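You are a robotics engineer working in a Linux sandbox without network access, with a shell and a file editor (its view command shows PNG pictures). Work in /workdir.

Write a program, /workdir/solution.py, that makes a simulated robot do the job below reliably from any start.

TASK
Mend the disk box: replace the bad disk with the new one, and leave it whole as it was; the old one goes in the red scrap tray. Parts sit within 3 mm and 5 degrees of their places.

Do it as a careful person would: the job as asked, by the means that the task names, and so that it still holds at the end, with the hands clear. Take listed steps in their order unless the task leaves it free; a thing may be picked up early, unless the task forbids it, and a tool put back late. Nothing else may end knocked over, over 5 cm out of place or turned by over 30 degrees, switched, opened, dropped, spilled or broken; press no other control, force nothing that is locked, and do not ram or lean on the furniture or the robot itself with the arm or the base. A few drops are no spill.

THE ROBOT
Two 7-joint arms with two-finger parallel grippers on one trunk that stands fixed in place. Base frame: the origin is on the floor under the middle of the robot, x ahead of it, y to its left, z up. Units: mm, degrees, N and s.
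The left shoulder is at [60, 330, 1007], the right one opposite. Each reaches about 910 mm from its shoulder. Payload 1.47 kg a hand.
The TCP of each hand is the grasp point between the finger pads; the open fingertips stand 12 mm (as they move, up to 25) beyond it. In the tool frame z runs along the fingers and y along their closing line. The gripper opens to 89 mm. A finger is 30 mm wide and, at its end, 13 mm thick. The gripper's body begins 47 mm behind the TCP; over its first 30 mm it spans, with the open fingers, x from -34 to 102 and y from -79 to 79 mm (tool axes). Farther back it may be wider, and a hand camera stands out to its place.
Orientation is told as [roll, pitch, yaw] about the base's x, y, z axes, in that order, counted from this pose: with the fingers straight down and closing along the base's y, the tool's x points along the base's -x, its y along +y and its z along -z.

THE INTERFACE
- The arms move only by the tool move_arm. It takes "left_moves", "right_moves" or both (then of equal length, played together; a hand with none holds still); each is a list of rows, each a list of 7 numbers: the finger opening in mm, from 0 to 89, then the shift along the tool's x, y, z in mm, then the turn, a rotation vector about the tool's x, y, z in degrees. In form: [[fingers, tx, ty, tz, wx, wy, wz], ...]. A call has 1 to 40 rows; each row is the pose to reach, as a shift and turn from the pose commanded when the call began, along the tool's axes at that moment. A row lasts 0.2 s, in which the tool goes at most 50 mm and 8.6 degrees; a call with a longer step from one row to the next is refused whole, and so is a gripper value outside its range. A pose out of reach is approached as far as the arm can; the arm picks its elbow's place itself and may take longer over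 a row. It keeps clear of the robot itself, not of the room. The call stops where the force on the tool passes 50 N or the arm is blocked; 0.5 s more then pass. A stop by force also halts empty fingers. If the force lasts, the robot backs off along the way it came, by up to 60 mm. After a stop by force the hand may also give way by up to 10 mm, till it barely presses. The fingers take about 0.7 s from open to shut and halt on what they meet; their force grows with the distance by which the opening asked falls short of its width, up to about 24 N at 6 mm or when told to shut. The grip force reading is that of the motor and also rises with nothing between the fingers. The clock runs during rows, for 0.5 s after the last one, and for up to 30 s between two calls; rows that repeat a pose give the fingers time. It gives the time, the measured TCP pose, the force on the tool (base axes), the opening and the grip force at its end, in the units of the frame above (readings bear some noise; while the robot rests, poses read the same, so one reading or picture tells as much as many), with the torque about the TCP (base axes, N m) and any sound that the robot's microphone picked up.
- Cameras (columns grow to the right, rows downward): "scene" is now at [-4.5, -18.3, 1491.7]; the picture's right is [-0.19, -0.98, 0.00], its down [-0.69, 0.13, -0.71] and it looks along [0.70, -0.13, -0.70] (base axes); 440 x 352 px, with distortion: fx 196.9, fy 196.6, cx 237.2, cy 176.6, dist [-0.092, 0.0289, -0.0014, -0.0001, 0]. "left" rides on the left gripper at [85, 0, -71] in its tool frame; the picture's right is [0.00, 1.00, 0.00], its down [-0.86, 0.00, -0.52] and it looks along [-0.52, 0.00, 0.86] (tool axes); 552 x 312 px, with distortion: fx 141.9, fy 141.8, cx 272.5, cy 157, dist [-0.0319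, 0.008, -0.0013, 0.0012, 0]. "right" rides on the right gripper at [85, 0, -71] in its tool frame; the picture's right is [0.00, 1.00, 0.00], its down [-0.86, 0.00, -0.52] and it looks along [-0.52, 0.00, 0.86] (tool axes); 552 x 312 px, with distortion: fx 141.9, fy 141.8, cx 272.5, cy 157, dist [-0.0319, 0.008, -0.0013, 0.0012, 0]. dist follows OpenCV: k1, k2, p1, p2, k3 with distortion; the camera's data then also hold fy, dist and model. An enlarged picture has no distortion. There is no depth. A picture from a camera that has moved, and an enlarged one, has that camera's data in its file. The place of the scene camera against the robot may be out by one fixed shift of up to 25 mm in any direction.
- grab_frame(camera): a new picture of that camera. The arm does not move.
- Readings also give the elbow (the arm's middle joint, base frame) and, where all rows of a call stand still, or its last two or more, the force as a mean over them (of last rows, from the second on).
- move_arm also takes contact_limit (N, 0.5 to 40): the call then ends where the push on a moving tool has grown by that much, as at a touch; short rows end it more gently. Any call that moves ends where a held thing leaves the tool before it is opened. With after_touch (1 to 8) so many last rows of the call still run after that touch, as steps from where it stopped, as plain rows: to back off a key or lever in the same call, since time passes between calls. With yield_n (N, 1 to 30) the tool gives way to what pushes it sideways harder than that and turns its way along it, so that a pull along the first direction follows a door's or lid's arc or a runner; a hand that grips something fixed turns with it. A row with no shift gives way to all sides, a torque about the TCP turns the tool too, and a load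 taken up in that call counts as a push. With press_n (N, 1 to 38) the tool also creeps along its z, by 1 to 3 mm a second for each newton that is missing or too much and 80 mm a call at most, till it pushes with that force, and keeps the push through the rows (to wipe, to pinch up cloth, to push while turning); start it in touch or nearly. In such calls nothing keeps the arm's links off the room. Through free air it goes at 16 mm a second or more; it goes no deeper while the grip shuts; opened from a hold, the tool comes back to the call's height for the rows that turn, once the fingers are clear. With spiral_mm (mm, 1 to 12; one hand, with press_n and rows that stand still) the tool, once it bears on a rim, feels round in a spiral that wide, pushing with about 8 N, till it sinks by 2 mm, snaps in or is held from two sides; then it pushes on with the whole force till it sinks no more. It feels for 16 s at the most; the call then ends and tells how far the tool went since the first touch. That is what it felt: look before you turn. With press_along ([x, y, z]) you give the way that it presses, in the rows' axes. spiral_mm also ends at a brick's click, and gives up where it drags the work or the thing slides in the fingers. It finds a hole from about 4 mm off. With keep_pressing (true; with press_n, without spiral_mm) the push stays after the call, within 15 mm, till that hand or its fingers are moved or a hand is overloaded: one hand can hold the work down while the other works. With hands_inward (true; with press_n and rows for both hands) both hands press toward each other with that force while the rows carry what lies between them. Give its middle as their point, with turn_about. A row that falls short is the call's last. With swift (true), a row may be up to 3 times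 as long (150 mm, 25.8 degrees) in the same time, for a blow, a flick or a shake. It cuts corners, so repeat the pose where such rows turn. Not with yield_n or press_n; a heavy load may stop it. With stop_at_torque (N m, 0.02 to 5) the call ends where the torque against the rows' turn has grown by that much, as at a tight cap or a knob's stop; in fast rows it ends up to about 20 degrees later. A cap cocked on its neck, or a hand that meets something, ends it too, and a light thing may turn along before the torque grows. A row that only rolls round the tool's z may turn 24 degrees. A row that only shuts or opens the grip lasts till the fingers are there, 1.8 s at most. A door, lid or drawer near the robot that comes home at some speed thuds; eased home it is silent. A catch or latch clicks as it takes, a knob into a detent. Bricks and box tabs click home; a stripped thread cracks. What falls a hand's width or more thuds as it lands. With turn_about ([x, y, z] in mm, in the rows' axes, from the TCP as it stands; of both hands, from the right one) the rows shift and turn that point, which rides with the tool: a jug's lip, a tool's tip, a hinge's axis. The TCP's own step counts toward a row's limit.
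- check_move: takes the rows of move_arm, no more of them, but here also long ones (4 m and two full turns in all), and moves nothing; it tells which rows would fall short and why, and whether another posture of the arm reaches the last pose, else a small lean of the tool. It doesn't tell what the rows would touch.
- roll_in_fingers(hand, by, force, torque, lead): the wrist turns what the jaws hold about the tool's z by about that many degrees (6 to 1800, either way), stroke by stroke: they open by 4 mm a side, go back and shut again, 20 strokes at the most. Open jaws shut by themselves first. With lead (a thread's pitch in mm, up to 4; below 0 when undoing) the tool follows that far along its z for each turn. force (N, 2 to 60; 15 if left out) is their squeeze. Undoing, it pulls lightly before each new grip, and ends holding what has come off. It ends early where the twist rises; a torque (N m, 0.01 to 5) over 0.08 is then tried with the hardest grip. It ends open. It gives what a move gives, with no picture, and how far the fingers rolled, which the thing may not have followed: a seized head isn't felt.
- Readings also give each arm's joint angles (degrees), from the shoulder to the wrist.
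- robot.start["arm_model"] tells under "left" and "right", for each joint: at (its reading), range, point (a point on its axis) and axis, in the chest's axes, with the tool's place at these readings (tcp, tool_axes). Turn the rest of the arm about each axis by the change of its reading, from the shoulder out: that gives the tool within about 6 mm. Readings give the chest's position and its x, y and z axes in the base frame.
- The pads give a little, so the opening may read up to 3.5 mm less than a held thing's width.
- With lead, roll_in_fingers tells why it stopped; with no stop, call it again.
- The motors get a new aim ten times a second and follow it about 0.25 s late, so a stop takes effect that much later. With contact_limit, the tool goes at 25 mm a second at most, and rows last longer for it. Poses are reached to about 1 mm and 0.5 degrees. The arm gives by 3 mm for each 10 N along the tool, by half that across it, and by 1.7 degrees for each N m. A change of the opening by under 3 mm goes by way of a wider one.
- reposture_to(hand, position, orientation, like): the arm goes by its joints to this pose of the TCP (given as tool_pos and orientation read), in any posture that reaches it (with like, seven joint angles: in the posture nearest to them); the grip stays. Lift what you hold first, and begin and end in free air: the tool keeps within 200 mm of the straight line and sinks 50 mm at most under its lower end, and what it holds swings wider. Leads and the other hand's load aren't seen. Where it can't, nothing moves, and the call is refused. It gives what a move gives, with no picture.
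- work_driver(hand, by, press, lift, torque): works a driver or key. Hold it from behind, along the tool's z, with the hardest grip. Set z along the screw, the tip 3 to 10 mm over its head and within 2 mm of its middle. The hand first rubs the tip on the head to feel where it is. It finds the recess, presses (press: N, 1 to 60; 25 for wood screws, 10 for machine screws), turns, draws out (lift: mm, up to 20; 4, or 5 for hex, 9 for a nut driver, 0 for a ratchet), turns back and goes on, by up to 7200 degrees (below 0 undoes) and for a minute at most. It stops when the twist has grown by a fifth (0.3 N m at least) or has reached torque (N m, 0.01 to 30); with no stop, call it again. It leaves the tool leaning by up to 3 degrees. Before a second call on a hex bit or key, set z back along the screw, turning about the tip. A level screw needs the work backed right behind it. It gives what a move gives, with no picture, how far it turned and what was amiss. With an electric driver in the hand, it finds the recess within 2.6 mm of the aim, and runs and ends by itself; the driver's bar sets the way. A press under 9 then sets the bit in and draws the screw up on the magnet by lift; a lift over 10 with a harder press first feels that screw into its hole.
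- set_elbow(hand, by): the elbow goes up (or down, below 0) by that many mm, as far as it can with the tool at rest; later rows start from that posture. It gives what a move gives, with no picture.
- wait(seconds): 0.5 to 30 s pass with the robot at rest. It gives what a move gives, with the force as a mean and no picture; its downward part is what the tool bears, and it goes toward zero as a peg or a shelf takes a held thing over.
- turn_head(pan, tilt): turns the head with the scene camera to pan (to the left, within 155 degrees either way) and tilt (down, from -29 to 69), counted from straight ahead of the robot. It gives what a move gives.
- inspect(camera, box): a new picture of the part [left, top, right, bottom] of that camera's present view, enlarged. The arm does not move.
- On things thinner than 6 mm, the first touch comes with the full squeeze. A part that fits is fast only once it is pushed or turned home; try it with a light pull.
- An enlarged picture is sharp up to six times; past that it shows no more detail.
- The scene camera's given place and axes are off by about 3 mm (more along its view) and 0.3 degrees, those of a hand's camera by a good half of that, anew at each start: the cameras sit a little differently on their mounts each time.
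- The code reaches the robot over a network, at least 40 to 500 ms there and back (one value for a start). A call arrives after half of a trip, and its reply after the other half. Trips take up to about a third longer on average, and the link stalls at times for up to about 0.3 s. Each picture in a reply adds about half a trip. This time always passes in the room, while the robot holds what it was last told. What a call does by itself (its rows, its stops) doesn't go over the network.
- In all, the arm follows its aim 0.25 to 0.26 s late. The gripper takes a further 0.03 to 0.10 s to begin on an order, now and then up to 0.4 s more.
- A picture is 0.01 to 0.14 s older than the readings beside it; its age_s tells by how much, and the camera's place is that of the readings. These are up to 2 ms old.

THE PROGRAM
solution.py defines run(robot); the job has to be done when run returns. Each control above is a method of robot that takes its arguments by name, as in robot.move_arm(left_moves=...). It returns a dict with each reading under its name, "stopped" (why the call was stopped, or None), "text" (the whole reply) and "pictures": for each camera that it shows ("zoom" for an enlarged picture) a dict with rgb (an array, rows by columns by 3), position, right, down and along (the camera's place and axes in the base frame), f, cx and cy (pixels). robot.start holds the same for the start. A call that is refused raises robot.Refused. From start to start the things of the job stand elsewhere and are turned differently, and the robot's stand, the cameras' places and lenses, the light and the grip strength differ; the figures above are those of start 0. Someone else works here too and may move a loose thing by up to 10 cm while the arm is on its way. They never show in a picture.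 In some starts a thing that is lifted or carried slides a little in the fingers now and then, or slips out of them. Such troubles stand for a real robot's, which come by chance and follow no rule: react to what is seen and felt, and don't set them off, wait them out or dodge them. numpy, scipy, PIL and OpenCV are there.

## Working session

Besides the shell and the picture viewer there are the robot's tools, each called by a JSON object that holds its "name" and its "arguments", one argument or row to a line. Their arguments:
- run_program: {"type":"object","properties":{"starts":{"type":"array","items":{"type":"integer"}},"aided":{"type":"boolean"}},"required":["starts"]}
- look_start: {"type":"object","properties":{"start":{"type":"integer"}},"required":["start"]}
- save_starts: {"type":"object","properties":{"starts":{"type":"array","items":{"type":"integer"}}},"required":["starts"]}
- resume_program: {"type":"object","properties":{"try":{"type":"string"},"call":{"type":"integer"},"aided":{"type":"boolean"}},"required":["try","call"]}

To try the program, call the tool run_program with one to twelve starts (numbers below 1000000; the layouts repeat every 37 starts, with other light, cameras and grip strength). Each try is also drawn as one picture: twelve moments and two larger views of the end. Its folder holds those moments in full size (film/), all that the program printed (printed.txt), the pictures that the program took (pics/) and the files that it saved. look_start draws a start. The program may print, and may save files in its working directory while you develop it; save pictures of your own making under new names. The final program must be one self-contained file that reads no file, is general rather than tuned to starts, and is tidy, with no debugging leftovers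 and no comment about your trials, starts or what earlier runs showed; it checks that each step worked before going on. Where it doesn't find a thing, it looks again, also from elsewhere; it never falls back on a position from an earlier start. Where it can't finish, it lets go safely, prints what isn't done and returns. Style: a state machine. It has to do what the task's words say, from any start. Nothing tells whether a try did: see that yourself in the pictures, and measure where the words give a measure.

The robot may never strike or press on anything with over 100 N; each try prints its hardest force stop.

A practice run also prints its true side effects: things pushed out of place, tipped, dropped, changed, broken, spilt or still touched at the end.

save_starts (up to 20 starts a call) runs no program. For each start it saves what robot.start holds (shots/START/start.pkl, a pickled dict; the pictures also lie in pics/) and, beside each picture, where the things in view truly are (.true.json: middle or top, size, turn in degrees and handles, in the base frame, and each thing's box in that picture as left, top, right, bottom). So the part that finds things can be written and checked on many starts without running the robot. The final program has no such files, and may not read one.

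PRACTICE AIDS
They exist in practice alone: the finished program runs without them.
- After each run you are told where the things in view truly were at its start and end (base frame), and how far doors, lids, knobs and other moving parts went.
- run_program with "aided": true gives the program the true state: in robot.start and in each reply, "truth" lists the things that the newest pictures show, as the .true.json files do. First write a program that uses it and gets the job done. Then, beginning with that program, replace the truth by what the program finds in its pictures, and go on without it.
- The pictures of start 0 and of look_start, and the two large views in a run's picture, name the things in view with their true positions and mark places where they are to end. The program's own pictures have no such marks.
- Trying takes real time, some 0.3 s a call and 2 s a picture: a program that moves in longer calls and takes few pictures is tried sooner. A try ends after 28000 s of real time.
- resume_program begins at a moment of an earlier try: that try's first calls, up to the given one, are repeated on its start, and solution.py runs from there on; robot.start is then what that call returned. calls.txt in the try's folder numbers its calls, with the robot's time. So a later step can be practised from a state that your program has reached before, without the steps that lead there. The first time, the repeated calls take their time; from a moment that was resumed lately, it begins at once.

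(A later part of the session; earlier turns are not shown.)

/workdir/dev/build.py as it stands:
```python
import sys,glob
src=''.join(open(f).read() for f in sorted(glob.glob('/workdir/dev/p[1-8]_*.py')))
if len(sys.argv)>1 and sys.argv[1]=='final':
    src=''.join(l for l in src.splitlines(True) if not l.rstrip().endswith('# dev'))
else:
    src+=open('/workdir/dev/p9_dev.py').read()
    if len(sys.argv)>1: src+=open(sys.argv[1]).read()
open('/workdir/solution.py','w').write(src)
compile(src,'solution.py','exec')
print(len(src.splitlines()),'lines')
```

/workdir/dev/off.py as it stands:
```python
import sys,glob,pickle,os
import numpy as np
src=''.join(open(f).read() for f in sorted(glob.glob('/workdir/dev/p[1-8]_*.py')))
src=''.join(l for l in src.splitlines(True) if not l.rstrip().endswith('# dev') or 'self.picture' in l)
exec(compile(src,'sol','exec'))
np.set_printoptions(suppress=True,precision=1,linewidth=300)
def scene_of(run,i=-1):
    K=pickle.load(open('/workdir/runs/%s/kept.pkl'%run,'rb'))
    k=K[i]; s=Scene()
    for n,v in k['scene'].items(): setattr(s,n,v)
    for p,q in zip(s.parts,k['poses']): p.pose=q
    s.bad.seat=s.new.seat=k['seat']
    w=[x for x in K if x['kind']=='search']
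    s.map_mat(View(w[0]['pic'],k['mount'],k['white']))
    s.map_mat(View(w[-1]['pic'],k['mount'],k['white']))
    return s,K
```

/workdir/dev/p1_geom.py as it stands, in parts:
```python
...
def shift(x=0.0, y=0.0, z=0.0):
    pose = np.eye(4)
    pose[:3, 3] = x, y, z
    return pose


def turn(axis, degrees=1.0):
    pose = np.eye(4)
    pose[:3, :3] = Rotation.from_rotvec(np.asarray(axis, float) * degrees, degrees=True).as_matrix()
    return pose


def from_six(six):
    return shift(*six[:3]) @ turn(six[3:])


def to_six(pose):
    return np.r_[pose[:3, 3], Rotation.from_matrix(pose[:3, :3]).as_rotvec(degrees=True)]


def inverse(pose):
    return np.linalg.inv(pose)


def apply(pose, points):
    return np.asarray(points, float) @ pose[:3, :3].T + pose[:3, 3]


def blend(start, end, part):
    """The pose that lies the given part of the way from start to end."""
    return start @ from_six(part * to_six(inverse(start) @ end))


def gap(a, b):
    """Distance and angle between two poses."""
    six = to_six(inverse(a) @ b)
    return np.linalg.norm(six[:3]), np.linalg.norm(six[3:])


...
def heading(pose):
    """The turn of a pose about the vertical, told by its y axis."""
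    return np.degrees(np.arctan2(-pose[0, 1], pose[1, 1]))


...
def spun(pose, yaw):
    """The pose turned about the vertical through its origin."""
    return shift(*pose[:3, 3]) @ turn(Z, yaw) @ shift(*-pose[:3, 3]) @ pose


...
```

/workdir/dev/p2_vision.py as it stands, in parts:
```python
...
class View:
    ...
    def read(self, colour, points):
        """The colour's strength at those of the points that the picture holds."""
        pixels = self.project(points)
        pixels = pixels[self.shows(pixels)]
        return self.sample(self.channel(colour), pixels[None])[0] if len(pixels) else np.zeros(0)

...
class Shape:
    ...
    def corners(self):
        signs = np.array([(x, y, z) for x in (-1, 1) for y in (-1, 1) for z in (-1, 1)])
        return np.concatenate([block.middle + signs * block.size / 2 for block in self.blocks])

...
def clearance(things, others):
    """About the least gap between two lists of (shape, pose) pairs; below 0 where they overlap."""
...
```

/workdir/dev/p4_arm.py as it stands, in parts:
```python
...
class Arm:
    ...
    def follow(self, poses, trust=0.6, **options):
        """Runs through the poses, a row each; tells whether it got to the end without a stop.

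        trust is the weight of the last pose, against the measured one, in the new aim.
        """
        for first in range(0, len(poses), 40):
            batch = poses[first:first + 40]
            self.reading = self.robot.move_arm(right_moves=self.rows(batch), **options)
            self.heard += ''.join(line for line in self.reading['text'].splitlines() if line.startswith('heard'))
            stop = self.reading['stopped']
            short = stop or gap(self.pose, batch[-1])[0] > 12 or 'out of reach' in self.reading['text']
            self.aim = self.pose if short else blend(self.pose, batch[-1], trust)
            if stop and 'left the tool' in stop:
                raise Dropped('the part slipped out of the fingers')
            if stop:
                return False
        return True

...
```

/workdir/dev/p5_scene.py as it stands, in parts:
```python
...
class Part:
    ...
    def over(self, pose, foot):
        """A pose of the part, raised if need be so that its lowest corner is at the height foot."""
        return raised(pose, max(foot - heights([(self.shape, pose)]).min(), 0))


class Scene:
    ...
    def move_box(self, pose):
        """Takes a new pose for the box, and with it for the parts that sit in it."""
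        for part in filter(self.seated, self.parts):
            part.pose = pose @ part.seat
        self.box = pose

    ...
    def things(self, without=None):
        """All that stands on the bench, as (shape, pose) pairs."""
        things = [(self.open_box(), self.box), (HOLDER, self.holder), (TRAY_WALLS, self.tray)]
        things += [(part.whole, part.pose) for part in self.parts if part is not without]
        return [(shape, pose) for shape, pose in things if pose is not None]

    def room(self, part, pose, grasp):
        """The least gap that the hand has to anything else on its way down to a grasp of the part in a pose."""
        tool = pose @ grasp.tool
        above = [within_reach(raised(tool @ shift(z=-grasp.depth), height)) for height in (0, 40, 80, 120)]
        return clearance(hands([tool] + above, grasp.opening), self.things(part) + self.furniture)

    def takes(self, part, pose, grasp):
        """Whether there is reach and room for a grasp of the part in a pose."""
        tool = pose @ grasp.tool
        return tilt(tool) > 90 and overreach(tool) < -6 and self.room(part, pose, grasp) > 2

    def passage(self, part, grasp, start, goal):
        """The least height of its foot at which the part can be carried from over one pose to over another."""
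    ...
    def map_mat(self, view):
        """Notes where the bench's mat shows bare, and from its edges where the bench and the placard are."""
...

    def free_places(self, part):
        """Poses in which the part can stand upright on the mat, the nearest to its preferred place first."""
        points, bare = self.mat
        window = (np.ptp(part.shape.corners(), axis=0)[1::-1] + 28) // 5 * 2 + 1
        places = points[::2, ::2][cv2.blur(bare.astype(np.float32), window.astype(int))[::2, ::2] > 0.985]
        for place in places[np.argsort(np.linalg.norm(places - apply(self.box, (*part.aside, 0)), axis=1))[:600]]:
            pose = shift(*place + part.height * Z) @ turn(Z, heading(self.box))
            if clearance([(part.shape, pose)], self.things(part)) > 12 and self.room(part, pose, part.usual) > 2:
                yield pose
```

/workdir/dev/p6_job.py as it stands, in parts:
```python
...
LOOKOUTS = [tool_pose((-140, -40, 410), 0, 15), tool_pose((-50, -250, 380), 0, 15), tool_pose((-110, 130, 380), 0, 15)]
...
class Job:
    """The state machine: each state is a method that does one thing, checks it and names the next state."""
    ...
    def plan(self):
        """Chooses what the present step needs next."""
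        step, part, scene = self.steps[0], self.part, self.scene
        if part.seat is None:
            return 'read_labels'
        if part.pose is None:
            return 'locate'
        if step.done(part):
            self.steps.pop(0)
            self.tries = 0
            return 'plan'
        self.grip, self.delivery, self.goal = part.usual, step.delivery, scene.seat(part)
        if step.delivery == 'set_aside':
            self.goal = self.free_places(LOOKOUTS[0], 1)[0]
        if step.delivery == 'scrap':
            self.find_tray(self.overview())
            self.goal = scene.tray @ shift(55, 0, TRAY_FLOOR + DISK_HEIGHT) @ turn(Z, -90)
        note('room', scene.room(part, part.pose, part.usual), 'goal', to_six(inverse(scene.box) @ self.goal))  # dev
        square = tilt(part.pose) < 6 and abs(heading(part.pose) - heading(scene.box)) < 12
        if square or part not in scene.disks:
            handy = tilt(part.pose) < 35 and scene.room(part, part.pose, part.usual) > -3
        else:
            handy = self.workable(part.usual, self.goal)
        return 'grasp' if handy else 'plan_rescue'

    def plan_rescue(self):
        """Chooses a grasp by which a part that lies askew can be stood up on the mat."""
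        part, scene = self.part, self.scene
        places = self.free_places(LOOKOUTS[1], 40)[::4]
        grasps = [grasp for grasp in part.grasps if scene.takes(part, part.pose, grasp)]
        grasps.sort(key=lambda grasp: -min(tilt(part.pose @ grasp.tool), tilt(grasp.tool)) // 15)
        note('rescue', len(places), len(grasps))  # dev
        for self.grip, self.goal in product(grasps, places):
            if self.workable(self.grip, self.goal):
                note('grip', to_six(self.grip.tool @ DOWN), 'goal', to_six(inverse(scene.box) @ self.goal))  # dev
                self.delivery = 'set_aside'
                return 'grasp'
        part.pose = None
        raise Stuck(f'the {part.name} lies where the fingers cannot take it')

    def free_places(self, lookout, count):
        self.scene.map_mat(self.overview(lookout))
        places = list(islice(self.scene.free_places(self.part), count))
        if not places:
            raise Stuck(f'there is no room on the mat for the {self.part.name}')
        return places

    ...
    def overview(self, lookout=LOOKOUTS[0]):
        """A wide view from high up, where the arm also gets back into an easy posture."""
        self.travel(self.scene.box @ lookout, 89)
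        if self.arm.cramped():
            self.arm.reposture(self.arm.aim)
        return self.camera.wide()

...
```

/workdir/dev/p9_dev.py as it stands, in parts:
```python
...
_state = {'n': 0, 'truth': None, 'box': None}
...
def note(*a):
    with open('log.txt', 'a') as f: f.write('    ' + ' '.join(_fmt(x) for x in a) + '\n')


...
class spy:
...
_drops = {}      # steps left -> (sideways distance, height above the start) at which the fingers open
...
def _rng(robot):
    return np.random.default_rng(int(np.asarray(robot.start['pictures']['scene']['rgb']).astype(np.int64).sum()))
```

```bash
cd /workdir/dev; mkdir -p old3; cp p*.py old3/; python3 - <<'EOF'
import re
def sub(f,a,b):
    s=open(f).read(); assert s.count(a)==1,(f,a,s.count(a)); open(f,'w').write(s.replace(a,b))
sub('p4_arm.py','''        trust is the weight of the last pose, against the measured one, in the new aim.
''','''        trust is the weight of the last pose, against the measured one, in the new aim. Under load the arm lags.
''')
sub('p4_arm.py','''            stop = self.reading['stopped']
            short = stop or gap(self.pose, batch[-1])[0] > 12 or 'out of reach' in self.reading['text']
            self.aim = self.pose if short else blend(self.pose, batch[-1], trust)
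''','''            stop, loaded = self.reading['stopped'], np.linalg.norm(self.force) > 10
            short = 'out of reach' in self.reading['text'] or (gap(self.pose, batch[-1])[0] > 12 and not loaded)
            self.aim = self.pose if stop or short else blend(self.pose, batch[-1], 1.0 if loaded else trust)
''')
sub('p5_scene.py','''    def free_places(self, part):
        """Poses in which the part can stand upright on the mat, the nearest to its preferred place first."""
        points, bare = self.mat
        window = (np.ptp(part.shape.corners(), axis=0)[1::-1] + 28) // 5 * 2 + 1
        places = points[::2, ::2][cv2.blur(bare.astype(np.float32), window.astype(int))[::2, ::2] > 0.985]
        for place in places[np.argsort(np.linalg.norm(places - apply(self.box, (*part.aside, 0)), axis=1))[:600]]:
            pose = shift(*place + part.height * Z) @ turn(Z, heading(self.box))
            if clearance([(part.shape, pose)], self.things(part)) > 12 and self.room(part, pose, part.usual) > 2:
                yield pose
''','''    def free_places(self, part, yaw=0):
        """Poses, well apart, in which the part can stand on the mat, the nearest to its preferred place first."""
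        points, bare = self.mat
        window = (np.ptp(apply(turn(Z, yaw), part.shape.corners()), axis=0)[1::-1] + 28) // 5 * 2 + 1
        places = points[::2, ::2][cv2.blur(bare.astype(np.float32), window.astype(int))[::2, ::2] > 0.985]
        places = places[np.argsort(np.linalg.norm(places - apply(self.box, (*part.aside, 0)), axis=1))[:1000]]
        while len(places):
            pose = shift(*places[0] + part.height * Z) @ turn(Z, heading(self.box) + yaw)
            free = clearance([(part.shape, pose)], self.things(part)) > 12 and self.room(part, pose, part.usual) > 2
            places = places[np.linalg.norm(places - places[0], axis=1) > (25 if free else 1)]
            if free:
                yield pose
''')
sub('p6_job.py','''self.free_places(LOOKOUTS[0], 1)[0]''','''self.free_places(LOOKOUTS[0], 1, [0])[0]''')
sub('p6_job.py','''self.free_places(LOOKOUTS[1], 40)[::4]''','''self.free_places(LOOKOUTS[1], 6, [0, 20, -20])''')
sub('p6_job.py','''    def free_places(self, lookout, count):
        self.scene.map_mat(self.overview(lookout))
        places = list(islice(self.scene.free_places(self.part), count))
''','''    def free_places(self, lookout, count, yaws):
        self.scene.map_mat(self.overview(lookout))
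        places = [place for yaw in yaws for place in islice(self.scene.free_places(self.part, yaw), count)]
''')
EOF
cat > t10.py <<'EOF'
from off import *
import time
s,K=scene_of('021_start223')
part=s.new
part.pose=s.box@from_six(np.array([131.8,-134.9,104.5,-0.1,68.8,-0.2]))
t0=time.time()
places=[p for yaw in (0,20,-20) for p in islice(s.free_places(part,yaw),6)]
print(time.time()-t0)
gs=[g for g in part.grasps if s.takes(part,part.pose,g)]
for q in places:
    ok=[]
    for i,g in enumerate(gs):
        if s.takes(part,q,g):
            foot=s.passage(part,g,part.pose,q)
            way=[p@g.tool for p in (part.pose,part.over(part.pose,foot),part.over(q,foot),q)]
            ok.append((i,int(foot-740),int(max(map(overreach,way)))))
    print(to_six(inverse(s.box)@q)[[0,1,5]],ok[:6])
print(time.time()-t0)
EOF
python3 t10.py
```

```text
0.1346144676208496
[  50. -220.   -0.] []
[-15. 275.  -0.] [(1, 196, 5), (2, 198, 25), (6, 198, 25), (7, 196, -24), (12, 196, 41), (14, 200, -2)]
[ 30. 280.  -0.] [(1, 196, 5), (2, 198, 25), (6, 198, 25), (7, 196, -24), (12, 196, 41), (14, 200, -2)]
[-45. 275.  -0.] [(1, 196, 5), (2, 198, 25), (6, 198, 25), (7, 196, -24), (12, 196, 41), (14, 200, -2)]
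[ 60. 280.  -0.] [(1, 194, 4), (2, 198, 25), (6, 198, 25), (7, 196, -24), (12, 196, 41), (14, 200, -2)]
[-75. 275.  -0.] [(1, 196, 5), (2, 198, 25), (6, 198, 25), (7, 196, -24), (12, 196, 41), (13, 194, -14)]
[ 30. 295.  20.] [(12, 196, 41)]
[  0. 295.  20.] [(1, 194, 4), (6, 198, 25), (12, 196, 41)]
[ 60. 295.  20.] []
[-30. 295.  20.] [(1, 194, 4), (6, 198, 25), (7, 196, -24), (12, 196, 41), (16, 198, -3)]
[-85. 290.  20.] [(1, 194, 4), (2, 198, 25), (6, 198, 25), (7, 196, -24), (12, 196, 41), (13, 192, -15)]
[-60. 295.  20.] [(1, 194, 4), (2, 198, 25), (6, 198, 25), (7, 196, -24), (12, 196, 41), (14, 198, -3)]
[ 30. 295. -20.] [(1, 194, 4), (2, 198, 25), (6, 198, 25), (7, 196, -24), (12, 196, 41), (14, 198, -3)]
[  0. 295. -20.] [(1, 194, 4), (2, 198, 25), (6, 198, 25), (7, 196, -24), (12, 196, 41), (14, 198, -3)]
[ 60. 295. -20.] [(1, 194, 4), (2, 198, 25), (6, 198, 25), (7, 196, -15), (12, 194, 40), (14, 198, -3)]
[-30. 295. -20.] [(1, 194, 4), (2, 198, 25), (6, 198, 25), (7, 196, -24), (12, 196, 41), (14, 198, -3)]
[-85. 290. -20.] [(1, 194, 4), (2, 198, 25), (6, 198, 25), (7, 196, -24), (12, 196, 41), (13, 192, -15)]
[-60. 295. -20.] [(1, 194, 4), (2, 198, 25), (6, 198, 25), (7, 196, -24), (12, 196, 41), (14, 198, -3)]
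106.22094488143921
```

```bash
cd /workdir/dev; cat > x_fault.py <<'EOF'


class FaultJob(Job):
    fake = None

    def plan(self):
        scene = self.scene
        if self.fake == len(self.steps) and self.part.pose is not None and not self.steps[0].done(self.part):
            self.fake = None
            a = self.rng.uniform(0, 6.28)
            scene.move_box(shift(55 * np.cos(a), 55 * np.sin(a) * 0.5) @ spun(scene.box, self.rng.uniform(-3, 3)))
            note('TROUBLE-FAKE box shifted', to_six(scene.box))
        return Job.plan(self)


def run(robot):
    robot = spy(robot)
    job = _state['job'] = FaultJob(robot)
    rng = job.rng = _rng(robot)
    for left, (low, high), p in ((6, (15, 58), .5), (5, (10, 45), .35), (4, (20, 135), .5), (2, (20, 150), .35), (1, (20, 170), .45)):
        if rng.random() < p:
            _drops[left] = (0, rng.uniform(low, high))
    if rng.random() < 0.3:
        job.fake = int(rng.integers(1, 7))
    if rng.random() < 0.5:
        inner = robot._r

        class Deaf:
            start, Refused = inner.start, inner.Refused

            def __getattr__(s, name):
                def call(**kw):
                    r = getattr(inner, name)(**kw)
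                    r['text'] = r['text'].replace('snap', 'SNAPUNHEARD')
                    return r
                return call
        robot._r = Deaf()
    job.run()
EOF
python3 build.py x_fault.py
```

```text
1500 lines
```

{"name": "run_program", "arguments": {
  "starts": [115,116,117,118,119,120,121,122,228,229,230,231],
  "aided": true
}}

```text
start 115: the program ran to its end; ended at 501 s after 270 calls; force stops 0; side effects: none; picture: runs/022_start115/film.png
truly, at the start (base frame, mm): new disk middle [725.0, -315.0, 818.0], turned -90.0 degrees; disk box lid middle [675.0, -180.0, 897.0], turned -90.0 degrees; scrap tray top [665.0, -22.0, 744.0], turned -90.0 degrees; disk box middle [675.0, -180.0, 806.0], turned -90.0 degrees
truly, at the end (base frame, mm): good disk middle [675.0, -156.0, 826.0], turned -90.0 degrees; new disk middle [675.0, -204.0, 826.0], turned -90.0 degrees; orange clamp bar middle [537.0, -187.0, 749.0], turned -91.0 degrees; disk box lid middle [569.0, -330.0, 778.0], turned -90.0 degrees; bad disk middle [664.0, -21.0, 754.0], turned 8.0 degrees; scrap tray top [665.0, -22.0, 744.0], turned -90.0 degrees; disk box middle [675.0, -180.0, 806.0], turned -90.0 degrees
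Trouble in trying to take off the lid: the part slipped out of the fingers.
Trouble in trying to take off the clamp bar: the part slipped out of the fingers.
Trouble in trying to put the clamp bar back: the part slipped out of the fingers.
Trouble in trying to put the clamp bar back: the clamp bar lies where the fingers cannot take it.
Trouble in trying to put the clamp bar back: the clamp bar lies where the fingers cannot take it.
Trouble in trying to put the clamp bar back: the clamp bar was not found.
Not done: put the clamp bar back, put the lid back.

start 116: the program ran to its end; ended at 461 s after 211 calls; force stops 0; side effects: none; picture: runs/022_start116/film.png
truly, at the start (base frame, mm): new disk middle [725.0, -365.0, 818.0], turned -90.0 degrees; disk box lid middle [675.0, -230.0, 897.0], turned -90.0 degrees; scrap tray top [665.0, -72.0, 744.0], turned -90.0 degrees; disk box middle [675.0, -230.0, 806.0], turned -90.0 degrees
truly, at the end (base frame, mm): new disk middle [675.0, -254.0, 826.0], turned -90.0 degrees; disk box lid middle [675.0, -230.0, 897.0], turned -91.0 degrees; bad disk middle [663.0, -71.0, 754.0], turned 5.0 degrees; scrap tray top [665.0, -72.0, 744.0], turned -90.0 degrees; disk box middle [675.0, -230.0, 806.0], turned -90.0 degrees
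Trouble in trying to put the lid back: the part slipped out of the fingers.
The disk box is mended.

start 117: the program ran to its end; ended at 435 s after 215 calls; force stops 0; side effects: none; picture: runs/022_start117/film.png
truly, at the start (base frame, mm): new disk middle [725.0, -315.0, 818.0], turned -90.0 degrees; disk box lid middle [675.0, -180.0, 897.0], turned -90.0 degrees; scrap tray top [665.0, -22.0, 744.0], turned -90.0 degrees; green lead middle [625.0, 108.0, 743.0]
truly, at the end (base frame, mm): new disk middle [677.0, -205.0, 826.0], turned -89.0 degrees; disk box lid middle [676.0, -181.0, 897.0], turned -89.0 degrees; bad disk middle [665.0, -21.0, 754.0], turned 6.0 degrees; scrap tray top [665.0, -22.0, 744.0], turned -90.0 degrees; disk box middle [676.0, -181.0, 806.0], turned -89.0 degrees
Trouble in trying to put the bad disk in the scrap tray: the part slipped out of the fingers.
The disk box is mended.

start 118: the program ran to its end; ended at 448 s after 236 calls; force stops 0; side effects: none; picture: runs/022_start118/film.png
truly, at the start (base frame, mm): new disk middle [725.0, -315.0, 818.0], turned -90.0 degrees; disk box lid middle [675.0, -180.0, 897.0], turned -90.0 degrees; scrap tray top [665.0, -22.0, 744.0], turned -90.0 degrees; disk box middle [675.0, -180.0, 806.0], turned -90.0 degrees
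truly, at the end (base frame, mm): good disk middle [675.0, -156.0, 826.0], turned -90.0 degrees; new disk middle [675.0, -204.0, 826.0], turned -90.0 degrees; orange clamp bar middle [597.0, -185.0, 764.0], turned -89.0 degrees; disk box lid middle [571.0, -329.0, 778.0], turned -90.0 degrees; bad disk middle [663.0, -22.0, 754.0], turned 10.0 degrees; scrap tray top [665.0, -22.0, 744.0], turned -90.0 degrees; disk box middle [675.0, -180.0, 806.0], turned -90.0 degrees
Trouble in trying to put the bad disk in the scrap tray: the bad disk is not where it was.
Trouble in trying to put the clamp bar back: the part slipped out of the fingers.
Trouble in trying to put the clamp bar back: the clamp bar lies where the fingers cannot take it.
Trouble in trying to put the clamp bar back: the clamp bar lies where the fingers cannot take it.
Trouble in trying to put the clamp bar back: the clamp bar lies where the fingers cannot take it.
Not done: put the clamp bar back, put the lid back.

start 119: the program ran to its end; ended at 405 s after 220 calls; force stops 0; side effects: none; picture: runs/022_start119/film.png
truly, at the start (base frame, mm): new disk middle [725.0, -315.0, 818.0], turned -90.0 degrees; disk box lid middle [675.0, -180.0, 897.0], turned -90.0 degrees; scrap tray top [665.0, -22.0, 744.0], turned -90.0 degrees
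truly, at the end (base frame, mm): good disk middle [675.0, -156.0, 826.0], turned -90.0 degrees; new disk middle [675.0, -204.0, 826.0], turned -90.0 degrees; orange clamp bar middle [549.0, -128.0, 764.0], turned -81.0 degrees; disk box lid middle [562.0, -311.0, 778.0], turned -92.0 degrees; bad disk middle [662.0, -22.0, 754.0], turned 6.0 degrees; scrap tray top [665.0, -22.0, 744.0], turned -90.0 degrees; disk box middle [675.0, -180.0, 806.0], turned -90.0 degrees
Trouble in trying to take off the lid: the part slipped out of the fingers.
Trouble in trying to take off the clamp bar: the part slipped out of the fingers.
Trouble in trying to put the clamp bar back: the part slipped out of the fingers.
Trouble in trying to put the clamp bar back: the clamp bar lies where the fingers cannot take it.
Trouble in trying to put the clamp bar back: the clamp bar lies where the fingers cannot take it.
Trouble in trying to put the clamp bar back: the clamp bar lies where the fingers cannot take it.
Not done: put the clamp bar back, put the lid back.

start 120: the program ran to its end; ended at 1098 s after 703 calls; force stops 0; side effects: none; picture: runs/022_start120/film.png
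truly, at the start (base frame, mm): new disk middle [725.0, -365.0, 818.0], turned -90.0 degrees; disk box lid middle [675.0, -230.0, 897.0], turned -90.0 degrees; scrap tray top [665.0, -72.0, 744.0], turned -90.0 degrees
truly, at the end (base frame, mm): good disk middle [675.0, -206.0, 826.0], turned -90.0 degrees; new disk middle [675.0, -254.0, 826.0], turned -90.0 degrees; orange clamp bar middle [675.0, -230.0, 890.0], turned -90.0 degrees; disk box lid middle [569.0, -380.0, 778.0], turned -90.0 degrees; bad disk middle [657.0, -72.0, 754.0], turned 7.0 degrees; scrap tray top [665.0, -72.0, 744.0], turned -90.0 degrees; disk box middle [675.0, -230.0, 806.0], turned -90.0 degrees
Trouble in trying to take off the lid: the part slipped out of the fingers.
Trouble in trying to take off the clamp bar: the part slipped out of the fingers.
Trouble in trying to put the bad disk in the scrap tray: the part slipped out of the fingers.
Trouble in trying to put the bad disk in the scrap tray: the bad disk lies where the fingers cannot take it.
Trouble in trying to put the clamp bar back: the clamp bar is not fast in its place.
Trouble in trying to put the clamp bar back: the clamp bar is not fast in its place.
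Trouble in trying to put the clamp bar back: the clamp bar is not fast in its place.
Trouble in trying to put the clamp bar back: the clamp bar is not fast in its place.
Trouble in trying to put the clamp bar back: the clamp bar is not fast in its place.
Trouble in trying to put the clamp bar back: the clamp bar is not fast in its place.
Trouble in trying to put the clamp bar back: the clamp bar is not fast in its place.
Trouble in trying to put the clamp bar back: the clamp bar is not fast in its place.
Trouble in trying to put the clamp bar back: the clamp bar is not fast in its place.
Not done: put the clamp bar back, put the lid back.

start 121: the program ran to its end; ended at 669 s after 361 calls; force stops 0; side effects: none; picture: runs/022_start121/film.png
truly, at the start (base frame, mm): new disk middle [725.0, -415.0, 818.0], turned -90.0 degrees; disk box lid middle [675.0, -280.0, 897.0], turned -90.0 degrees; scrap tray top [665.0, -122.0, 744.0], turned -90.0 degrees; green lead middle [625.0, 8.0, 743.0]
truly, at the end (base frame, mm): new disk middle [675.0, -305.0, 826.0], turned -90.0 degrees; disk box lid middle [675.0, -281.0, 897.0], turned -90.0 degrees; bad disk middle [665.0, -121.0, 754.0], turned 6.0 degrees; scrap tray top [665.0, -122.0, 744.0], turned -90.0 degrees; disk box middle [675.0, -281.0, 806.0], turned -90.0 degrees
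Trouble in trying to take off the clamp bar: the part slipped out of the fingers.
Trouble in trying to put the bad disk in the scrap tray: the bad disk is not where it was.
Trouble in trying to put the bad disk in the scrap tray: the part slipped out of the fingers.
The disk box is mended.

start 122: the program ran to its end; ended at 534 s after 323 calls; force stops 0; side effects: none; picture: runs/022_start122/film.png
truly, at the start (base frame, mm): new disk middle [725.0, -365.0, 818.0], turned -90.0 degrees; disk box lid middle [675.0, -230.0, 897.0], turned -90.0 degrees; scrap tray top [665.0, -72.0, 744.0], turned -90.0 degrees
truly, at the end (base frame, mm): new disk middle [675.0, -254.0, 826.0], turned -90.0 degrees; disk box lid middle [675.0, -230.0, 897.0], turned -90.0 degrees; bad disk middle [663.0, -72.0, 754.0], turned 8.0 degrees; scrap tray top [665.0, -72.0, 744.0], turned -90.0 degrees; disk box middle [675.0, -230.0, 806.0], turned -90.0 degrees
Trouble in trying to put the clamp bar back: the part slipped out of the fingers.
Trouble in trying to put the lid back: the part slipped out of the fingers.
The disk box is mended.

start 228: the program ran to its end; ended at 611 s after 281 calls; force stops 0; side effects: none; picture: runs/022_start228/film.png
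truly, at the start (base frame, mm): new disk middle [725.0, -315.0, 818.0], turned -90.0 degrees; disk box lid middle [675.0, -180.0, 897.0], turned -90.0 degrees; scrap tray top [665.0, -22.0, 744.0], turned -90.0 degrees; disk box middle [675.0, -180.0, 806.0], turned -90.0 degrees
truly, at the end (base frame, mm): new disk middle [675.0, -204.0, 826.0], turned -90.0 degrees; disk box lid middle [675.0, -180.0, 897.0], turned -90.0 degrees; bad disk middle [664.0, -21.0, 754.0], turned 7.0 degrees; scrap tray top [665.0, -22.0, 744.0], turned -90.0 degrees; disk box middle [675.0, -180.0, 806.0], turned -90.0 degrees
Trouble in trying to take off the lid: the part slipped out of the fingers.
Trouble in trying to take off the clamp bar: the clamp bar is not where it was.
Trouble in trying to put the bad disk in the scrap tray: the part slipped out of the fingers.
Trouble in trying to put the lid back: the part slipped out of the fingers.
The disk box is mended.

start 229: the program ran to its end; ended at 440 s after 246 calls; force stops 0; side effects: none; picture: runs/022_start229/film.png
truly, at the start (base frame, mm): new disk middle [725.0, -315.0, 818.0], turned -90.0 degrees; disk box lid middle [675.0, -180.0, 897.0], turned -90.0 degrees; scrap tray top [665.0, -22.0, 744.0], turned -90.0 degrees; green lead middle [625.0, 108.0, 743.0]; yellow lead middle [625.0, 200.0, 743.0]; red scrap tray middle [665.0, -22.0, 760.0], turned -90.0 degrees
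truly, at the end (base frame, mm): new disk middle [675.0, -204.0, 826.0], turned -90.0 degrees; disk box lid middle [675.0, -180.0, 897.0], turned -90.0 degrees; bad disk middle [665.0, -22.0, 754.0], turned 7.0 degrees; scrap tray top [665.0, -22.0, 744.0], turned -90.0 degrees; disk box middle [675.0, -180.0, 806.0], turned -90.0 degrees
Trouble in trying to put the bad disk in the scrap tray: the part slipped out of the fingers.
Trouble in trying to put the bad disk in the scrap tray: the part slipped out of the fingers.
The disk box is mended.

start 230: the program ran to its end; ended at 646 s after 366 calls; force stops 0; side effects: none; picture: runs/022_start230/film.png
truly, at the start (base frame, mm): new disk middle [725.0, -315.0, 818.0], turned -90.0 degrees; disk box lid middle [675.0, -180.0, 897.0], turned -90.0 degrees; scrap tray top [665.0, -22.0, 744.0], turned -90.0 degrees; disk box middle [675.0, -180.0, 806.0], turned -90.0 degrees; green lead middle [625.0, 108.0, 743.0]; red scrap tray middle [665.0, -22.0, 760.0], turned -90.0 degrees; yellow lead middle [625.0, 200.0, 743.0]
truly, at the end (base frame, mm): new disk middle [675.0, -204.0, 826.0], turned -90.0 degrees; disk box lid middle [675.0, -180.0, 897.0], turned -90.0 degrees; bad disk middle [663.0, -21.0, 754.0], turned 7.0 degrees; scrap tray top [665.0, -22.0, 744.0], turned -90.0 degrees; disk box middle [675.0, -180.0, 806.0], turned -90.0 degrees
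Trouble in trying to fit the new disk: the new disk is blocked on its way in.
Trouble in trying to put the clamp bar back: the part slipped out of the fingers.
Trouble in trying to put the lid back: the part slipped out of the fingers.
The disk box is mended.

start 231: the program ran to its end; ended at 481 s after 263 calls; force stops 0; side effects: none; picture: runs/022_start231/film.png
truly, at the start (base frame, mm): new disk middle [725.0, -365.0, 818.0], turned -90.0 degrees; disk box lid middle [675.0, -230.0, 897.0], turned -90.0 degrees; scrap tray top [665.0, -72.0, 744.0], turned -90.0 degrees
truly, at the end (base frame, mm): new disk middle [675.0, -254.0, 826.0], turned -90.0 degrees; disk box lid middle [675.0, -230.0, 897.0], turned -90.0 degrees; bad disk middle [660.0, -73.0, 754.0], turned 9.0 degrees; scrap tray top [665.0, -72.0, 744.0], turned -90.0 degrees; disk box middle [675.0, -230.0, 806.0], turned -90.0 degrees
Trouble in trying to take off the lid: the part slipped out of the fingers.
Trouble in trying to take off the clamp bar: the clamp bar is not where it was.
Trouble in trying to put the lid back: the part slipped out of the fingers.
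The disk box is mended.
```

```bash
cd /workdir; python3 dev/sum.py 022 | cut -c1-230 | grep -v "NOSNAP\|not fast"; grep -h "pulled" runs/022_*/log.txt | sort | uniq -c
```

```text
022_start115 501s box [675.0, -180.0] lid -106 -150 778 -90 0 | new 0 -24 826 -90 0 | bad -11 159 754 8 90 | tray -10 158 | Not done: put the clamp bar back, put the lid back
       SLIP lift lid call FORCED tcp [-0.3 -0.2 33.8] -> disk box lid [675.0, -180.0, 898.0] yaw -90.0 tilt 0
       SLIP lift clamp bar call FORCED tcp [ 0.3  0.5 14. ] -> orange clamp bar [675.0, -180.0, 890.0] yaw -90.0 tilt 0
       SLIP lift clamp bar call FORCED tcp [ -0.1   0.3 131.3] -> orange clamp bar [537.0, -187.0, 749.0] yaw -91.0 tilt 82
       plan_rescue clamp bar: the clamp bar lies where the fingers cannot take it
       plan_rescue clamp bar: the clamp bar lies where the fingers cannot take it
       locate clamp bar: the clamp bar was not found
022_start116 460s box [675.0, -230.0] lid 0 0 897 -91 0 | new 0 -24 826 -90 0 | bad -12 159 754 5 90 | tray -10 158 | The disk box is mended.
       SLIP lift lid call FORCED tcp [ -0.4  -0.  171.3] -> disk box lid [570.0, -380.0, 778.0] yaw -91.0 tilt 0
022_start117 434s box [676.0, -181.0] lid 0 0 897 -89 0 | new 1 -24 826 -89 0 | bad -11 160 754 6 90 | tray -11 159 | The disk box is mended.
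       SLIP lift bad disk call FORCED tcp [ -0.2  -0.2 103.3] -> good disk [676.0, -157.0, 825.0] yaw -89.0 tilt 0 ; bad disk [677.0, -205.0, 827.0] yaw -89.0 tilt 0
022_start118 448s box [675.0, -180.0] lid -104 -149 778 -90 0 | new 0 -24 826 -90 0 | bad -12 158 754 10 90 | tray -10 158 | Not done: put the clamp bar back, put the lid back
       plan bad disk:-FAKE box shifted [ 728.4 -186.2  740.3    0.     0.     2.2]
       grasp bad disk: the bad disk is not where it was
       SLIP lift clamp bar call FORCED tcp [ -0.4  -0.5 117.1] -> orange clamp bar [597.0, -185.0, 764.0] yaw -89.0 tilt 180
       plan_rescue clamp bar: the clamp bar lies where the fingers cannot take it
       plan_rescue clamp bar: the clamp bar lies where the fingers cannot take it
       plan_rescue clamp bar: the clamp bar lies where the fingers cannot take it
022_start119 405s box [675.0, -180.0] lid -113 -131 778 -92 0 | new 0 -24 826 -90 0 | bad -13 158 754 6 90 | tray -10 158 | Not done: put the clamp bar back, put the lid back
       SLIP set_aside lid call 34 tcp [569.0, -329.2, 848.7] -> disk box lid [562.0, -311.0, 778.0] yaw -92.0 tilt 0
       SLIP lift clamp bar call FORCED tcp [ 0.1 -0.9 41.7] -> orange clamp bar [675.0, -180.0, 890.0] yaw -90.0 tilt 0
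       SLIP lift clamp bar call FORCED tcp [  0.1  -0.4 102.5] -> orange clamp bar [549.0, -128.0, 764.0] yaw -81.0 tilt 0
       plan_rescue clamp bar: the clamp bar lies where the fingers cannot take it
       plan_rescue clamp bar: the clamp bar lies where the fingers cannot take it
       plan_rescue clamp bar: the clamp bar lies where the fingers cannot take it
022_start120 1098s box [675.0, -230.0] lid -106 -150 778 -90 0 | new 0 -24 826 -90 0 | bad -18 158 754 7 90 | tray -10 158 | Not done: put the clamp bar back, put the lid back
       SLIP lift lid call FORCED tcp [-0.1 -0.3 32.8] -> disk box lid [675.0, -230.0, 898.0] yaw -90.0 tilt 0
       SLIP lift clamp bar call FORCED tcp [-0.   0.2 48.4] -> orange clamp bar [675.0, -231.0, 890.0] yaw -90.0 tilt 0
       SLIP lift bad disk call FORCED tcp [ -0.1  -0.2 103.2] -> bad disk [675.0, -254.0, 825.0] yaw -90.0 tilt 0
       plan_rescue bad disk: the bad disk lies where the fingers cannot take it
022_start121 668s box [675.0, -281.0] lid 0 0 897 -90 0 | new 0 -24 826 -90 0 | bad -10 160 754 6 90 | tray -10 159 | The disk box is mended.
       SLIP lift clamp bar call FORCED tcp [ 0.2 -0.  23. ] -> orange clamp bar [675.0, -280.0, 890.0] yaw -90.0 tilt 0
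       plan bad disk:-FAKE box shifted [ 729.6 -277.5  739.7    0.     0.    -1.7]
       grasp bad disk: the bad disk is not where it was
       SLIP lift bad disk call FORCED tcp [ -0.4  -0.3 117.2] -> good disk [675.0, -257.0, 825.0] yaw -90.0 tilt 0 ; bad disk [675.0, -305.0, 827.0] yaw -90.0 tilt 0
022_start122 534s box [675.0, -230.0] lid 0 0 897 -90 0 | new 0 -24 826 -90 0 | bad -12 158 754 8 90 | tray -10 158 | The disk box is mended.
       SLIP lift clamp bar call FORCED tcp [-0.1  0.3 58.9] -> orange clamp bar [524.0, -229.0, 764.0] yaw -88.0 tilt 0
       SLIP lift lid call FORCED tcp [ -0.2   0.  122.4] -> disk box lid [570.0, -382.0, 778.0] yaw -91.0 tilt 0
022_start228 610s box [675.0, -180.0] lid 0 0 897 -90 0 | new 0 -24 826 -90 0 | bad -11 159 754 7 90 | tray -10 158 | The disk box is mended.
       SLIP lift lid call FORCED tcp [-0.3 -0.2 55.7] -> disk box lid [675.0, -180.0, 898.0] yaw -90.0 tilt 0
       plan clamp bar:-FAKE box shifted [ 622.6 -172.2  739.7    0.     0.     0.5]
       grasp clamp bar: the clamp bar is not where it was
       SLIP lift bad disk call FORCED tcp [-0.6 -0.1 88.3] -> good disk [675.0, -156.0, 825.0] yaw -90.0 tilt 0 ; bad disk [675.0, -205.0, 827.0] yaw -90.0 tilt 0
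       SLIP lift lid call FORCED tcp [-0.3 -0.1 91.2] -> disk box lid [571.0, -330.0, 778.0] yaw -88.0 tilt 0
022_start229 440s box [675.0, -180.0] lid 0 0 897 -90 0 | new 0 -24 826 -90 0 | bad -10 158 754 7 90 | tray -10 158 | The disk box is mended.
       SLIP lift bad disk call 80 tcp [673.0, -203.3, 1019.2] -> bad disk [675.0, -204.0, 825.0] yaw -90.0 tilt 0
       SLIP lift bad disk call 106 tcp [672.5, -206.8, 965.7] -> bad disk [675.0, -205.0, 825.0] yaw -90.0 tilt 0
022_start230 646s box [675.0, -180.0] lid 0 0 897 -90 0 | new 0 -24 826 -90 0 | bad -12 159 754 7 90 | tray -10 158 | The disk box is mended.
       fit new disk: the new disk is blocked on its way in
       SLIP lift clamp bar call FORCED tcp [-0.5 -0.  58.7] -> orange clamp bar [525.0, -181.0, 764.0] yaw -88.0 tilt 0
       SLIP lift lid call FORCED tcp [ -0.    0.1 171.3] -> disk box lid [580.0, -331.0, 778.0] yaw -90.0 tilt 0
022_start231 481s box [675.0, -230.0] lid 0 0 897 -90 0 | new 0 -24 826 -90 0 | bad -15 157 754 9 90 | tray -10 158 | The disk box is mended.
       SLIP lift lid call FORCED tcp [-0.1 -0.5 16. ] -> disk box lid [675.0, -230.0, 898.0] yaw -90.0 tilt 0
       plan clamp bar:-FAKE box shifted [ 627.5 -215.7  739.8    0.     0.     0.6]
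       grasp clamp bar: the clamp bar is not where it was
       SLIP lift lid call FORCED tcp [ 0.2  0.4 91. ] -> disk box lid [588.0, -375.0, 778.0] yaw -101.0 tilt 0
      9     pulled False
     10     pulled True
```

```bash
cd /workdir; for r in 008 009 010 011 012 013 014 015 016 017 018 019 020 022; do python3 dev/sum.py $r 2>/dev/null | grep "SLIP" | grep -v FORCED | cut -c8-150; done; ls runs | cut -c1-3 | uniq -c | tr '\n' ' '; echo; grep -n -B14 -A1 "pulled False" runs/022_start120/log.txt | cut -c1-190 | head -36
```

```text
SLIP fit_new_disk call 84 tcp [717.7, -315.2, 1032.0] -> new disk [736.0, -427.0, 750.0] yaw 109.0 tilt 90
SLIP take_off_lid call 20 tcp [667.3, -181.0, 996.5] -> disk box lid [675.0, -180.0, 898.0] yaw -90.0 tilt 0
SLIP fit_new_disk call 98 tcp [720.7, -315.5, 993.6] -> new disk [724.0, -315.0, 818.0] yaw -90.0 tilt 0
SLIP fit_lid call 153 tcp [570.6, -330.0, 968.8] -> disk box lid [566.0, -330.0, 778.0] yaw -90.0 tilt 0
SLIP scrap_bad_disk call 62 tcp [671.8, -254.3, 975.7] -> bad disk [675.0, -254.0, 825.0] yaw -90.0 tilt 0
SLIP scrap_bad_disk call 76 tcp [671.2, -253.2, 1041.2] -> bad disk [675.0, -255.0, 827.0] yaw -90.0 tilt 0
SLIP take_off_lid call 20 tcp [674.7, -230.9, 960.4] -> 
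SLIP fit_new_disk call 101 tcp [669.7, -205.3, 996.8] -> new disk [675.0, -204.0, 825.0] yaw -90.0 tilt 0
SLIP fit_new_disk call 91 tcp [721.3, -315.5, 946.0] -> new disk [725.0, -315.0, 818.0] yaw -90.0 tilt 0
SLIP fit_lid call 169 tcp [570.8, -329.5, 983.4] -> disk box lid [570.0, -332.0, 778.0] yaw -90.0 tilt 0
SLIP scrap_bad_disk call 62 tcp [672.1, -254.6, 1007.5] -> bad disk [675.0, -254.0, 825.0] yaw -90.0 tilt 0
SLIP fit_new_disk call 110 tcp [670.7, -254.1, 930.0] -> new disk [674.0, -255.0, 825.0] yaw -91.0 tilt 0
SLIP lift new disk call 103 tcp [719.0, -314.9, 1040.5] -> new disk [726.0, -315.0, 818.0] yaw -90.0 tilt 0
SLIP set_aside lid call 34 tcp [569.0, -329.2, 848.7] -> disk box lid [562.0, -311.0, 778.0] yaw -92.0 tilt 0
SLIP lift bad disk call 80 tcp [673.0, -203.3, 1019.2] -> bad disk [675.0, -204.0, 825.0] yaw -90.0 tilt 0
SLIP lift bad disk call 106 tcp [672.5, -206.8, 965.7] -> bad disk [675.0, -205.0, 825.0] yaw -90.0 tilt 0
      1 002       1 003       1 004       1 005       1 006       1 007       1 008      12 009       1 010       1 011      11 012       1 013      12 014      12 015       1 016       2 017      12 018      12 019       3 020       6 021      12 022 
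507-293 t550 move_arm n3  [674.9, -230.7, 924.5] [0.6, -0.1, -90.0] F[0.6, -0.3, 11.4] w21.9 j[-6, 33, 22, 80, -13, 68, -73] 
508-294 t551 move_arm n3  [674.8, -230.7, 924.5] [0.6, -0.1, -90.0] F[1.5, 1.0, 10.4] w21.9 j[-7, 33, 22, 80, -13, 68, -73] 
509-295 t552 move_arm n3  [674.8, -230.7, 924.5] [0.6, -0.2, -90.0] F[2.0, 0.0, 7.3] w21.9 j[-6, 33, 22, 80, -13, 68, -73] 
510-296 t554 move_arm n3  [674.9, -230.7, 924.5] [0.4, -0.2, -89.9] F[1.4, 0.6, 6.7] w21.9 j[-6, 33, 22, 80, -13, 68, -73] 
511-297 t555 move_arm n3  [674.9, -230.6, 924.5] [0.4, -0.3, -89.9] F[1.0, 0.0, 4.8] w21.9 j[-6, 33, 22, 80, -13, 68, -73] 
512-298 t556 move_arm n3  [674.7, -230.7, 924.5] [0.4, -0.3, -89.9] F[1.3, 0.3, 4.2] w21.9 j[-6, 33, 22, 80, -13, 68, -73] 
513-299 t558 move_arm n3  [674.7, -230.8, 924.5] [0.2, -0.3, -89.8] F[0.8, 0.5, 3.1] w21.9 j[-6, 33, 22, 79, -13, 68, -73] 
514-300 t559 move_arm n3  [674.8, -230.7, 924.6] [0.1, -0.4, -89.9] F[0.7, 0.2, 2.0] w21.9 j[-6, 33, 22, 79, -13, 69, -73] 
515-        TRUE orange clamp bar [675.0, -231.0, 890.0] yaw -90.0 tilt 0
516-301 t560 move_arm n3  [674.8, -230.5, 925.0] [0.1, -0.4, -89.9] F[0.2, -0.1, 0.5] w21.9 j[-6, 33, 22, 79, -13, 69, -73] 
517-302 t562 move_arm n3  [674.5, -230.7, 926.2] [0.2, -0.2, -89.9] F[1.5, 1.3, 0.0] w21.9 j[-6, 33, 22, 79, -13, 69, -73] 
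518-        TRUE orange clamp bar [675.0, -231.0, 891.0] yaw -90.0 tilt 0
519-303 t563 move_arm n3  [674.8, -231.1, 928.1] [0.1, -0.4, -89.9] F[-0.5, 0.5, -0.5] w21.9 j[-6, 33, 22, 79, -13, 69, -73] 
520-        TRUE orange clamp bar [675.0, -231.0, 893.0] yaw -90.0 tilt 0
521:    pulled False
522-304 t564 move_arm n3  [674.7, -231.0, 928.1] [0.1, -0.4, -89.9] F[0.1, 0.4, -1.0] w44.9 j[-6, 33, 22, 79, -13, 69, -73] 
--
576-344 t618 move_arm n3  [674.2, -230.2, 924.6] [0.4, 0.0, -90.4] F[0.8, 0.5, 9.8] w21.9 j[-8, 33, 24, 80, -14, 68, -72] 
577-345 t619 move_arm n3  [674.2, -230.2, 924.6] [0.4, 0.0, -90.4] F[3.2, 0.0, 8.4] w21.9 j[-8, 33, 24, 80, -14, 68, -72] 
578-346 t620 move_arm n3  [674.1, -230.2, 924.6] [0.4, 0.0, -90.4] F[3.1, -0.6, 6.9] w21.9 j[-8, 33, 24, 80, -14, 68, -72] 
579-347 t622 move_arm n3  [674.2, -230.2, 924.6] [0.3, 0.0, -90.3] F[0.7, 0.4, 5.6] w21.9 j[-8, 33, 24, 80, -14, 68, -72] 
580-348 t623 move_arm n3  [674.2, -230.2, 924.6] [0.3, 0.0, -90.3] F[1.7, 0.7, 6.1] w21.9 j[-8, 33, 24, 80, -14, 68, -72] 
581-        TRUE orange clamp bar [674.0, -230.0, 890.0] yaw -90.0 tilt 0
582-349 t624 move_arm n3  [674.3, -230.3, 924.6] [0.2, 0.1, -90.3] F[1.0, 1.6, 2.9] w21.9 j[-8, 34, 24, 80, -14, 68, -72] 
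583-350 t626 move_arm n3  [674.4, -230.2, 924.6] [0.1, 0.0, -90.3] F[0.8, -0.3, 3.1] w21.9 j[-8, 34, 24, 79, -14, 69, -72] 
584-        TRUE orange clamp bar [675.0, -230.0, 890.0] yaw -90.0 tilt 0
585-351 t627 move_arm n3  [674.5, -230.3, 924.7] [0.0, 0.0, -90.3] F[1.7, 0.2, 1.0] w21.9 j[-8, 34, 24, 79, -14, 69, -72] 
586-352 t628 move_arm n3  [674.6, -230.1, 925.6] [0.0, 0.0, -90.4] F[0.2, -0.8, -0.4] w21.9 j[-8, 34, 24, 79, -14, 69, -72] 
587-        TRUE orange clamp bar [675.0, -230.0, 891.0] yaw -90.0 tilt 0
588-353 t630 move_arm n3  [674.5, -231.0, 927.6] [0.0, 0.0, -90.4] F[0.6, 0.1, 0.5] w21.9 j[-8, 33, 24, 79, -14, 69, -72] 
589-        TRUE orange clamp bar [674.0, -231.0, 893.0] yaw -90.0 tilt 0
590:    pulled False
591-354 t631 move_arm n3  [674.5, -231.0, 927.6] [0.0, 0.0, -90.4] F[-0.7, 0.2, -0.8] w44.7 j[-8, 33, 24, 79, -14, 69, -72] 
--
641-392 t683 move_arm n3  [674.3, -230.0, 924.4] [0.5, 0.0, -90.4] F[1.9, 0.0, 9.5] w21.9 j[-7, 33, 23, 80, -13, 68, -72] 
642-393 t684 move_arm n3  [674.3, -230.0, 924.5] [0.5, 0.0, -90.4] F[2.6, -1.5, 9.1] w21.9 j[-7, 33, 23, 80, -13, 68, -72] 
```

```bash
cd /workdir; for r in runs/022_*; do echo $r $(grep -E "pushed|pulled|SNAPUNHEARD|heard: " $r/log.txt | sed -E 's/.*(heard: [a-zA-Z, ]*).*/\1/; s/pushed (new disk|clamp bar|lid).*/P:\1/; s/ +/ /g' | tr '\n' '|' | cut -c1-330); done; sed -n '478,506p' runs/022_start120/log.txt | grep -v TRUE | cut -c1-75,100-170
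```

```text
runs/022_start115 heard: pop|heard: pop|heard: snap|heard: snap|
runs/022_start116 heard: pop|heard: pop|heard: pop|heard: snap|heard: snap|heard: snap|heard: snap|heard: snap|heard: snap|
runs/022_start117 heard: pop|heard: pop|heard: pop|heard: snap |heard: snap|heard: snap|heard: snap|heard: snap|heard: snap|
runs/022_start118 heard: pop|heard: pop|heard: pop|heard: snap |heard: snap|
runs/022_start119 heard: pop|heard: thud |heard: pop|heard: pop|heard: snap |heard: snap|
runs/022_start120 heard: pop|heard: SNAPUNHEARD |heard: pop|heard: pop|heard: pop|heard: SNAPUNHEARD|heard: pop|heard: SNAPUNHEARD|heard: SNAPUNHEARD| pulled True| P:clamp bar| pulled False| P:clamp bar| pulled False| P:clamp bar| pulled False| P:clamp bar| pulled False| P:clamp bar| pulled False|heard: SNAPUNHEARD|heard: pop|heard: pop| pulled F
runs/022_start121 heard: pop|heard: pop|heard: pop|heard: SNAPUNHEARD|heard: SNAPUNHEARD| pulled True|heard: SNAPUNHEARD|heard: SNAPUNHEARD| pulled True|heard: SNAPUNHEARD|heard: SNAPUNHEARD| pulled True|
runs/022_start122 heard: pop|heard: pop|heard: pop|heard: SNAPUNHEARD |heard: SNAPUNHEARD| pulled True|heard: SNAPUNHEARD|heard: SNAPUNHEARD| pulled True|heard: SNAPUNHEARD|heard: SNAPUNHEARD| pulled True|
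runs/022_start228 heard: pop|heard: pop|heard: pop|heard: snap|heard: snap|heard: snap |heard: snap|heard: snap|heard: snap|
runs/022_start229 heard: pop|heard: pop|heard: pop|heard: snap|heard: pop|heard: snap|heard: pop|heard: snap|heard: snap|heard: snap|heard: snap|heard: snap|heard: snap|
runs/022_start230 heard: pop|heard: pop|heard: pop|heard: SNAPUNHEARD|heard: SNAPUNHEARD| pulled True|heard: SNAPUNHEARD|heard: SNAPUNHEARD| pulled True|heard: SNAPUNHEARD|heard: SNAPUNHEARD| pulled True|
runs/022_start231 heard: pop|heard: pop|heard: pop|heard: snap|heard: snap|heard: snap |heard: snap|heard: snap|heard: snap|
271 t522 move_arm n3  [675.0, -230.7, 924.4] [0.3, -0.2, -90.0] F[-1.1, -0. 22, 79, -13, 68, -73] 
272 t523 move_arm n3  [675.0, -230.7, 924.4] [0.3, -0.1, -90.0] F[-2.5, -0. 22, 79, -13, 68, -73] 
273 t524 move_arm n3  [675.0, -230.7, 924.4] [0.4, -0.1, -90.0] F[-0.8, -0. 22, 80, -13, 68, -73] 
274 t526 move_arm n3  [674.9, -230.7, 924.4] [0.4, -0.1, -90.0] F[-1.2, -1. 22, 80, -13, 68, -73] 
275 t527 move_arm n3  [675.0, -230.7, 924.4] [0.4, -0.1, -90.0] F[-1.0, -0. 22, 80, -13, 68, -73] 
276 t528 move_arm n3  [675.0, -230.7, 924.4] [0.4, -0.1, -90.0] F[-2.5, -2. 22, 80, -13, 68, -73] 
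277 t530 move_arm n3  [674.9, -230.7, 924.4] [0.6, -0.1, -90.0] F[-0.4, 0.622, 80, -13, 68, -73] 
278 t531 move_arm n3  [674.9, -230.7, 924.4] [0.6, -0.1, -90.0] F[-0.4, 0.022, 80, -13, 68, -73] 
279 t532 move_arm n3  [674.9, -230.7, 924.4] [0.6, -0.1, -90.0] F[-1.2, 0.122, 80, -13, 68, -73] 
280 t533 move_arm n3  [674.9, -230.7, 924.4] [0.6, -0.1, -90.0] F[-2.2, -0. 22, 80, -13, 68, -73] 
281 t535 move_arm n3  [674.9, -230.7, 924.4] [0.6, -0.1, -90.0] F[-1.4, -0. 22, 80, -13, 68, -73] 
282 t536 move_arm n3  [674.9, -230.8, 924.4] [0.6, -0.1, -90.0] F[-2.7, 0.322, 80, -13, 68, -73] 
    pushed clamp bar [ 0.1 -0.  -0.2  0.1 -0.5 -0.1] 
283 t537 move_arm n3  [674.8, -230.8, 924.5] [0.7, -0.1, -90.0] F[0.7, 0.4,2, 80, -13, 67, -73] 
284 t538 move_arm n3  [674.8, -230.8, 924.5] [0.7, -0.1, -90.0] F[0.7, 0.3,2, 80, -13, 67, -73] 
285 t540 move_arm n3  [674.8, -230.7, 924.5] [0.7, -0.1, -90.0] F[1.1, -0.322, 80, -13, 67, -73] 
286 t541 move_arm n3  [674.8, -230.7, 924.5] [0.7, -0.1, -90.0] F[1.4, -0.322, 80, -13, 67, -73] 
287 t542 move_arm n3  [674.8, -230.7, 924.5] [0.7, -0.1, -90.0] F[-0.6, -0. 22, 80, -13, 68, -73] 
288 t544 move_arm n3  [674.8, -230.7, 924.5] [0.7, -0.1, -90.0] F[1.2, 0.9,2, 80, -13, 68, -73] 
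289 t545 move_arm n3  [674.8, -230.7, 924.5] [0.7, -0.1, -90.0] F[1.1, -0.322, 80, -13, 68, -73] 
290 t546 move_arm n3  [674.8, -230.7, 924.5] [0.7, -0.1, -90.0] F[2.2, 1.1,2, 80, -13, 67, -73] 
291 t547 move_arm n3  [674.8, -230.7, 924.5] [0.7, -0.1, -90.0] F[3.1, 1.4,2, 80, -13, 67, -73] 
292 t549 move_arm n3  [674.8, -230.7, 924.5] [0.6, -0.1, -90.0] F[0.9, 0.1,2, 80, -13, 68, -73] 
```

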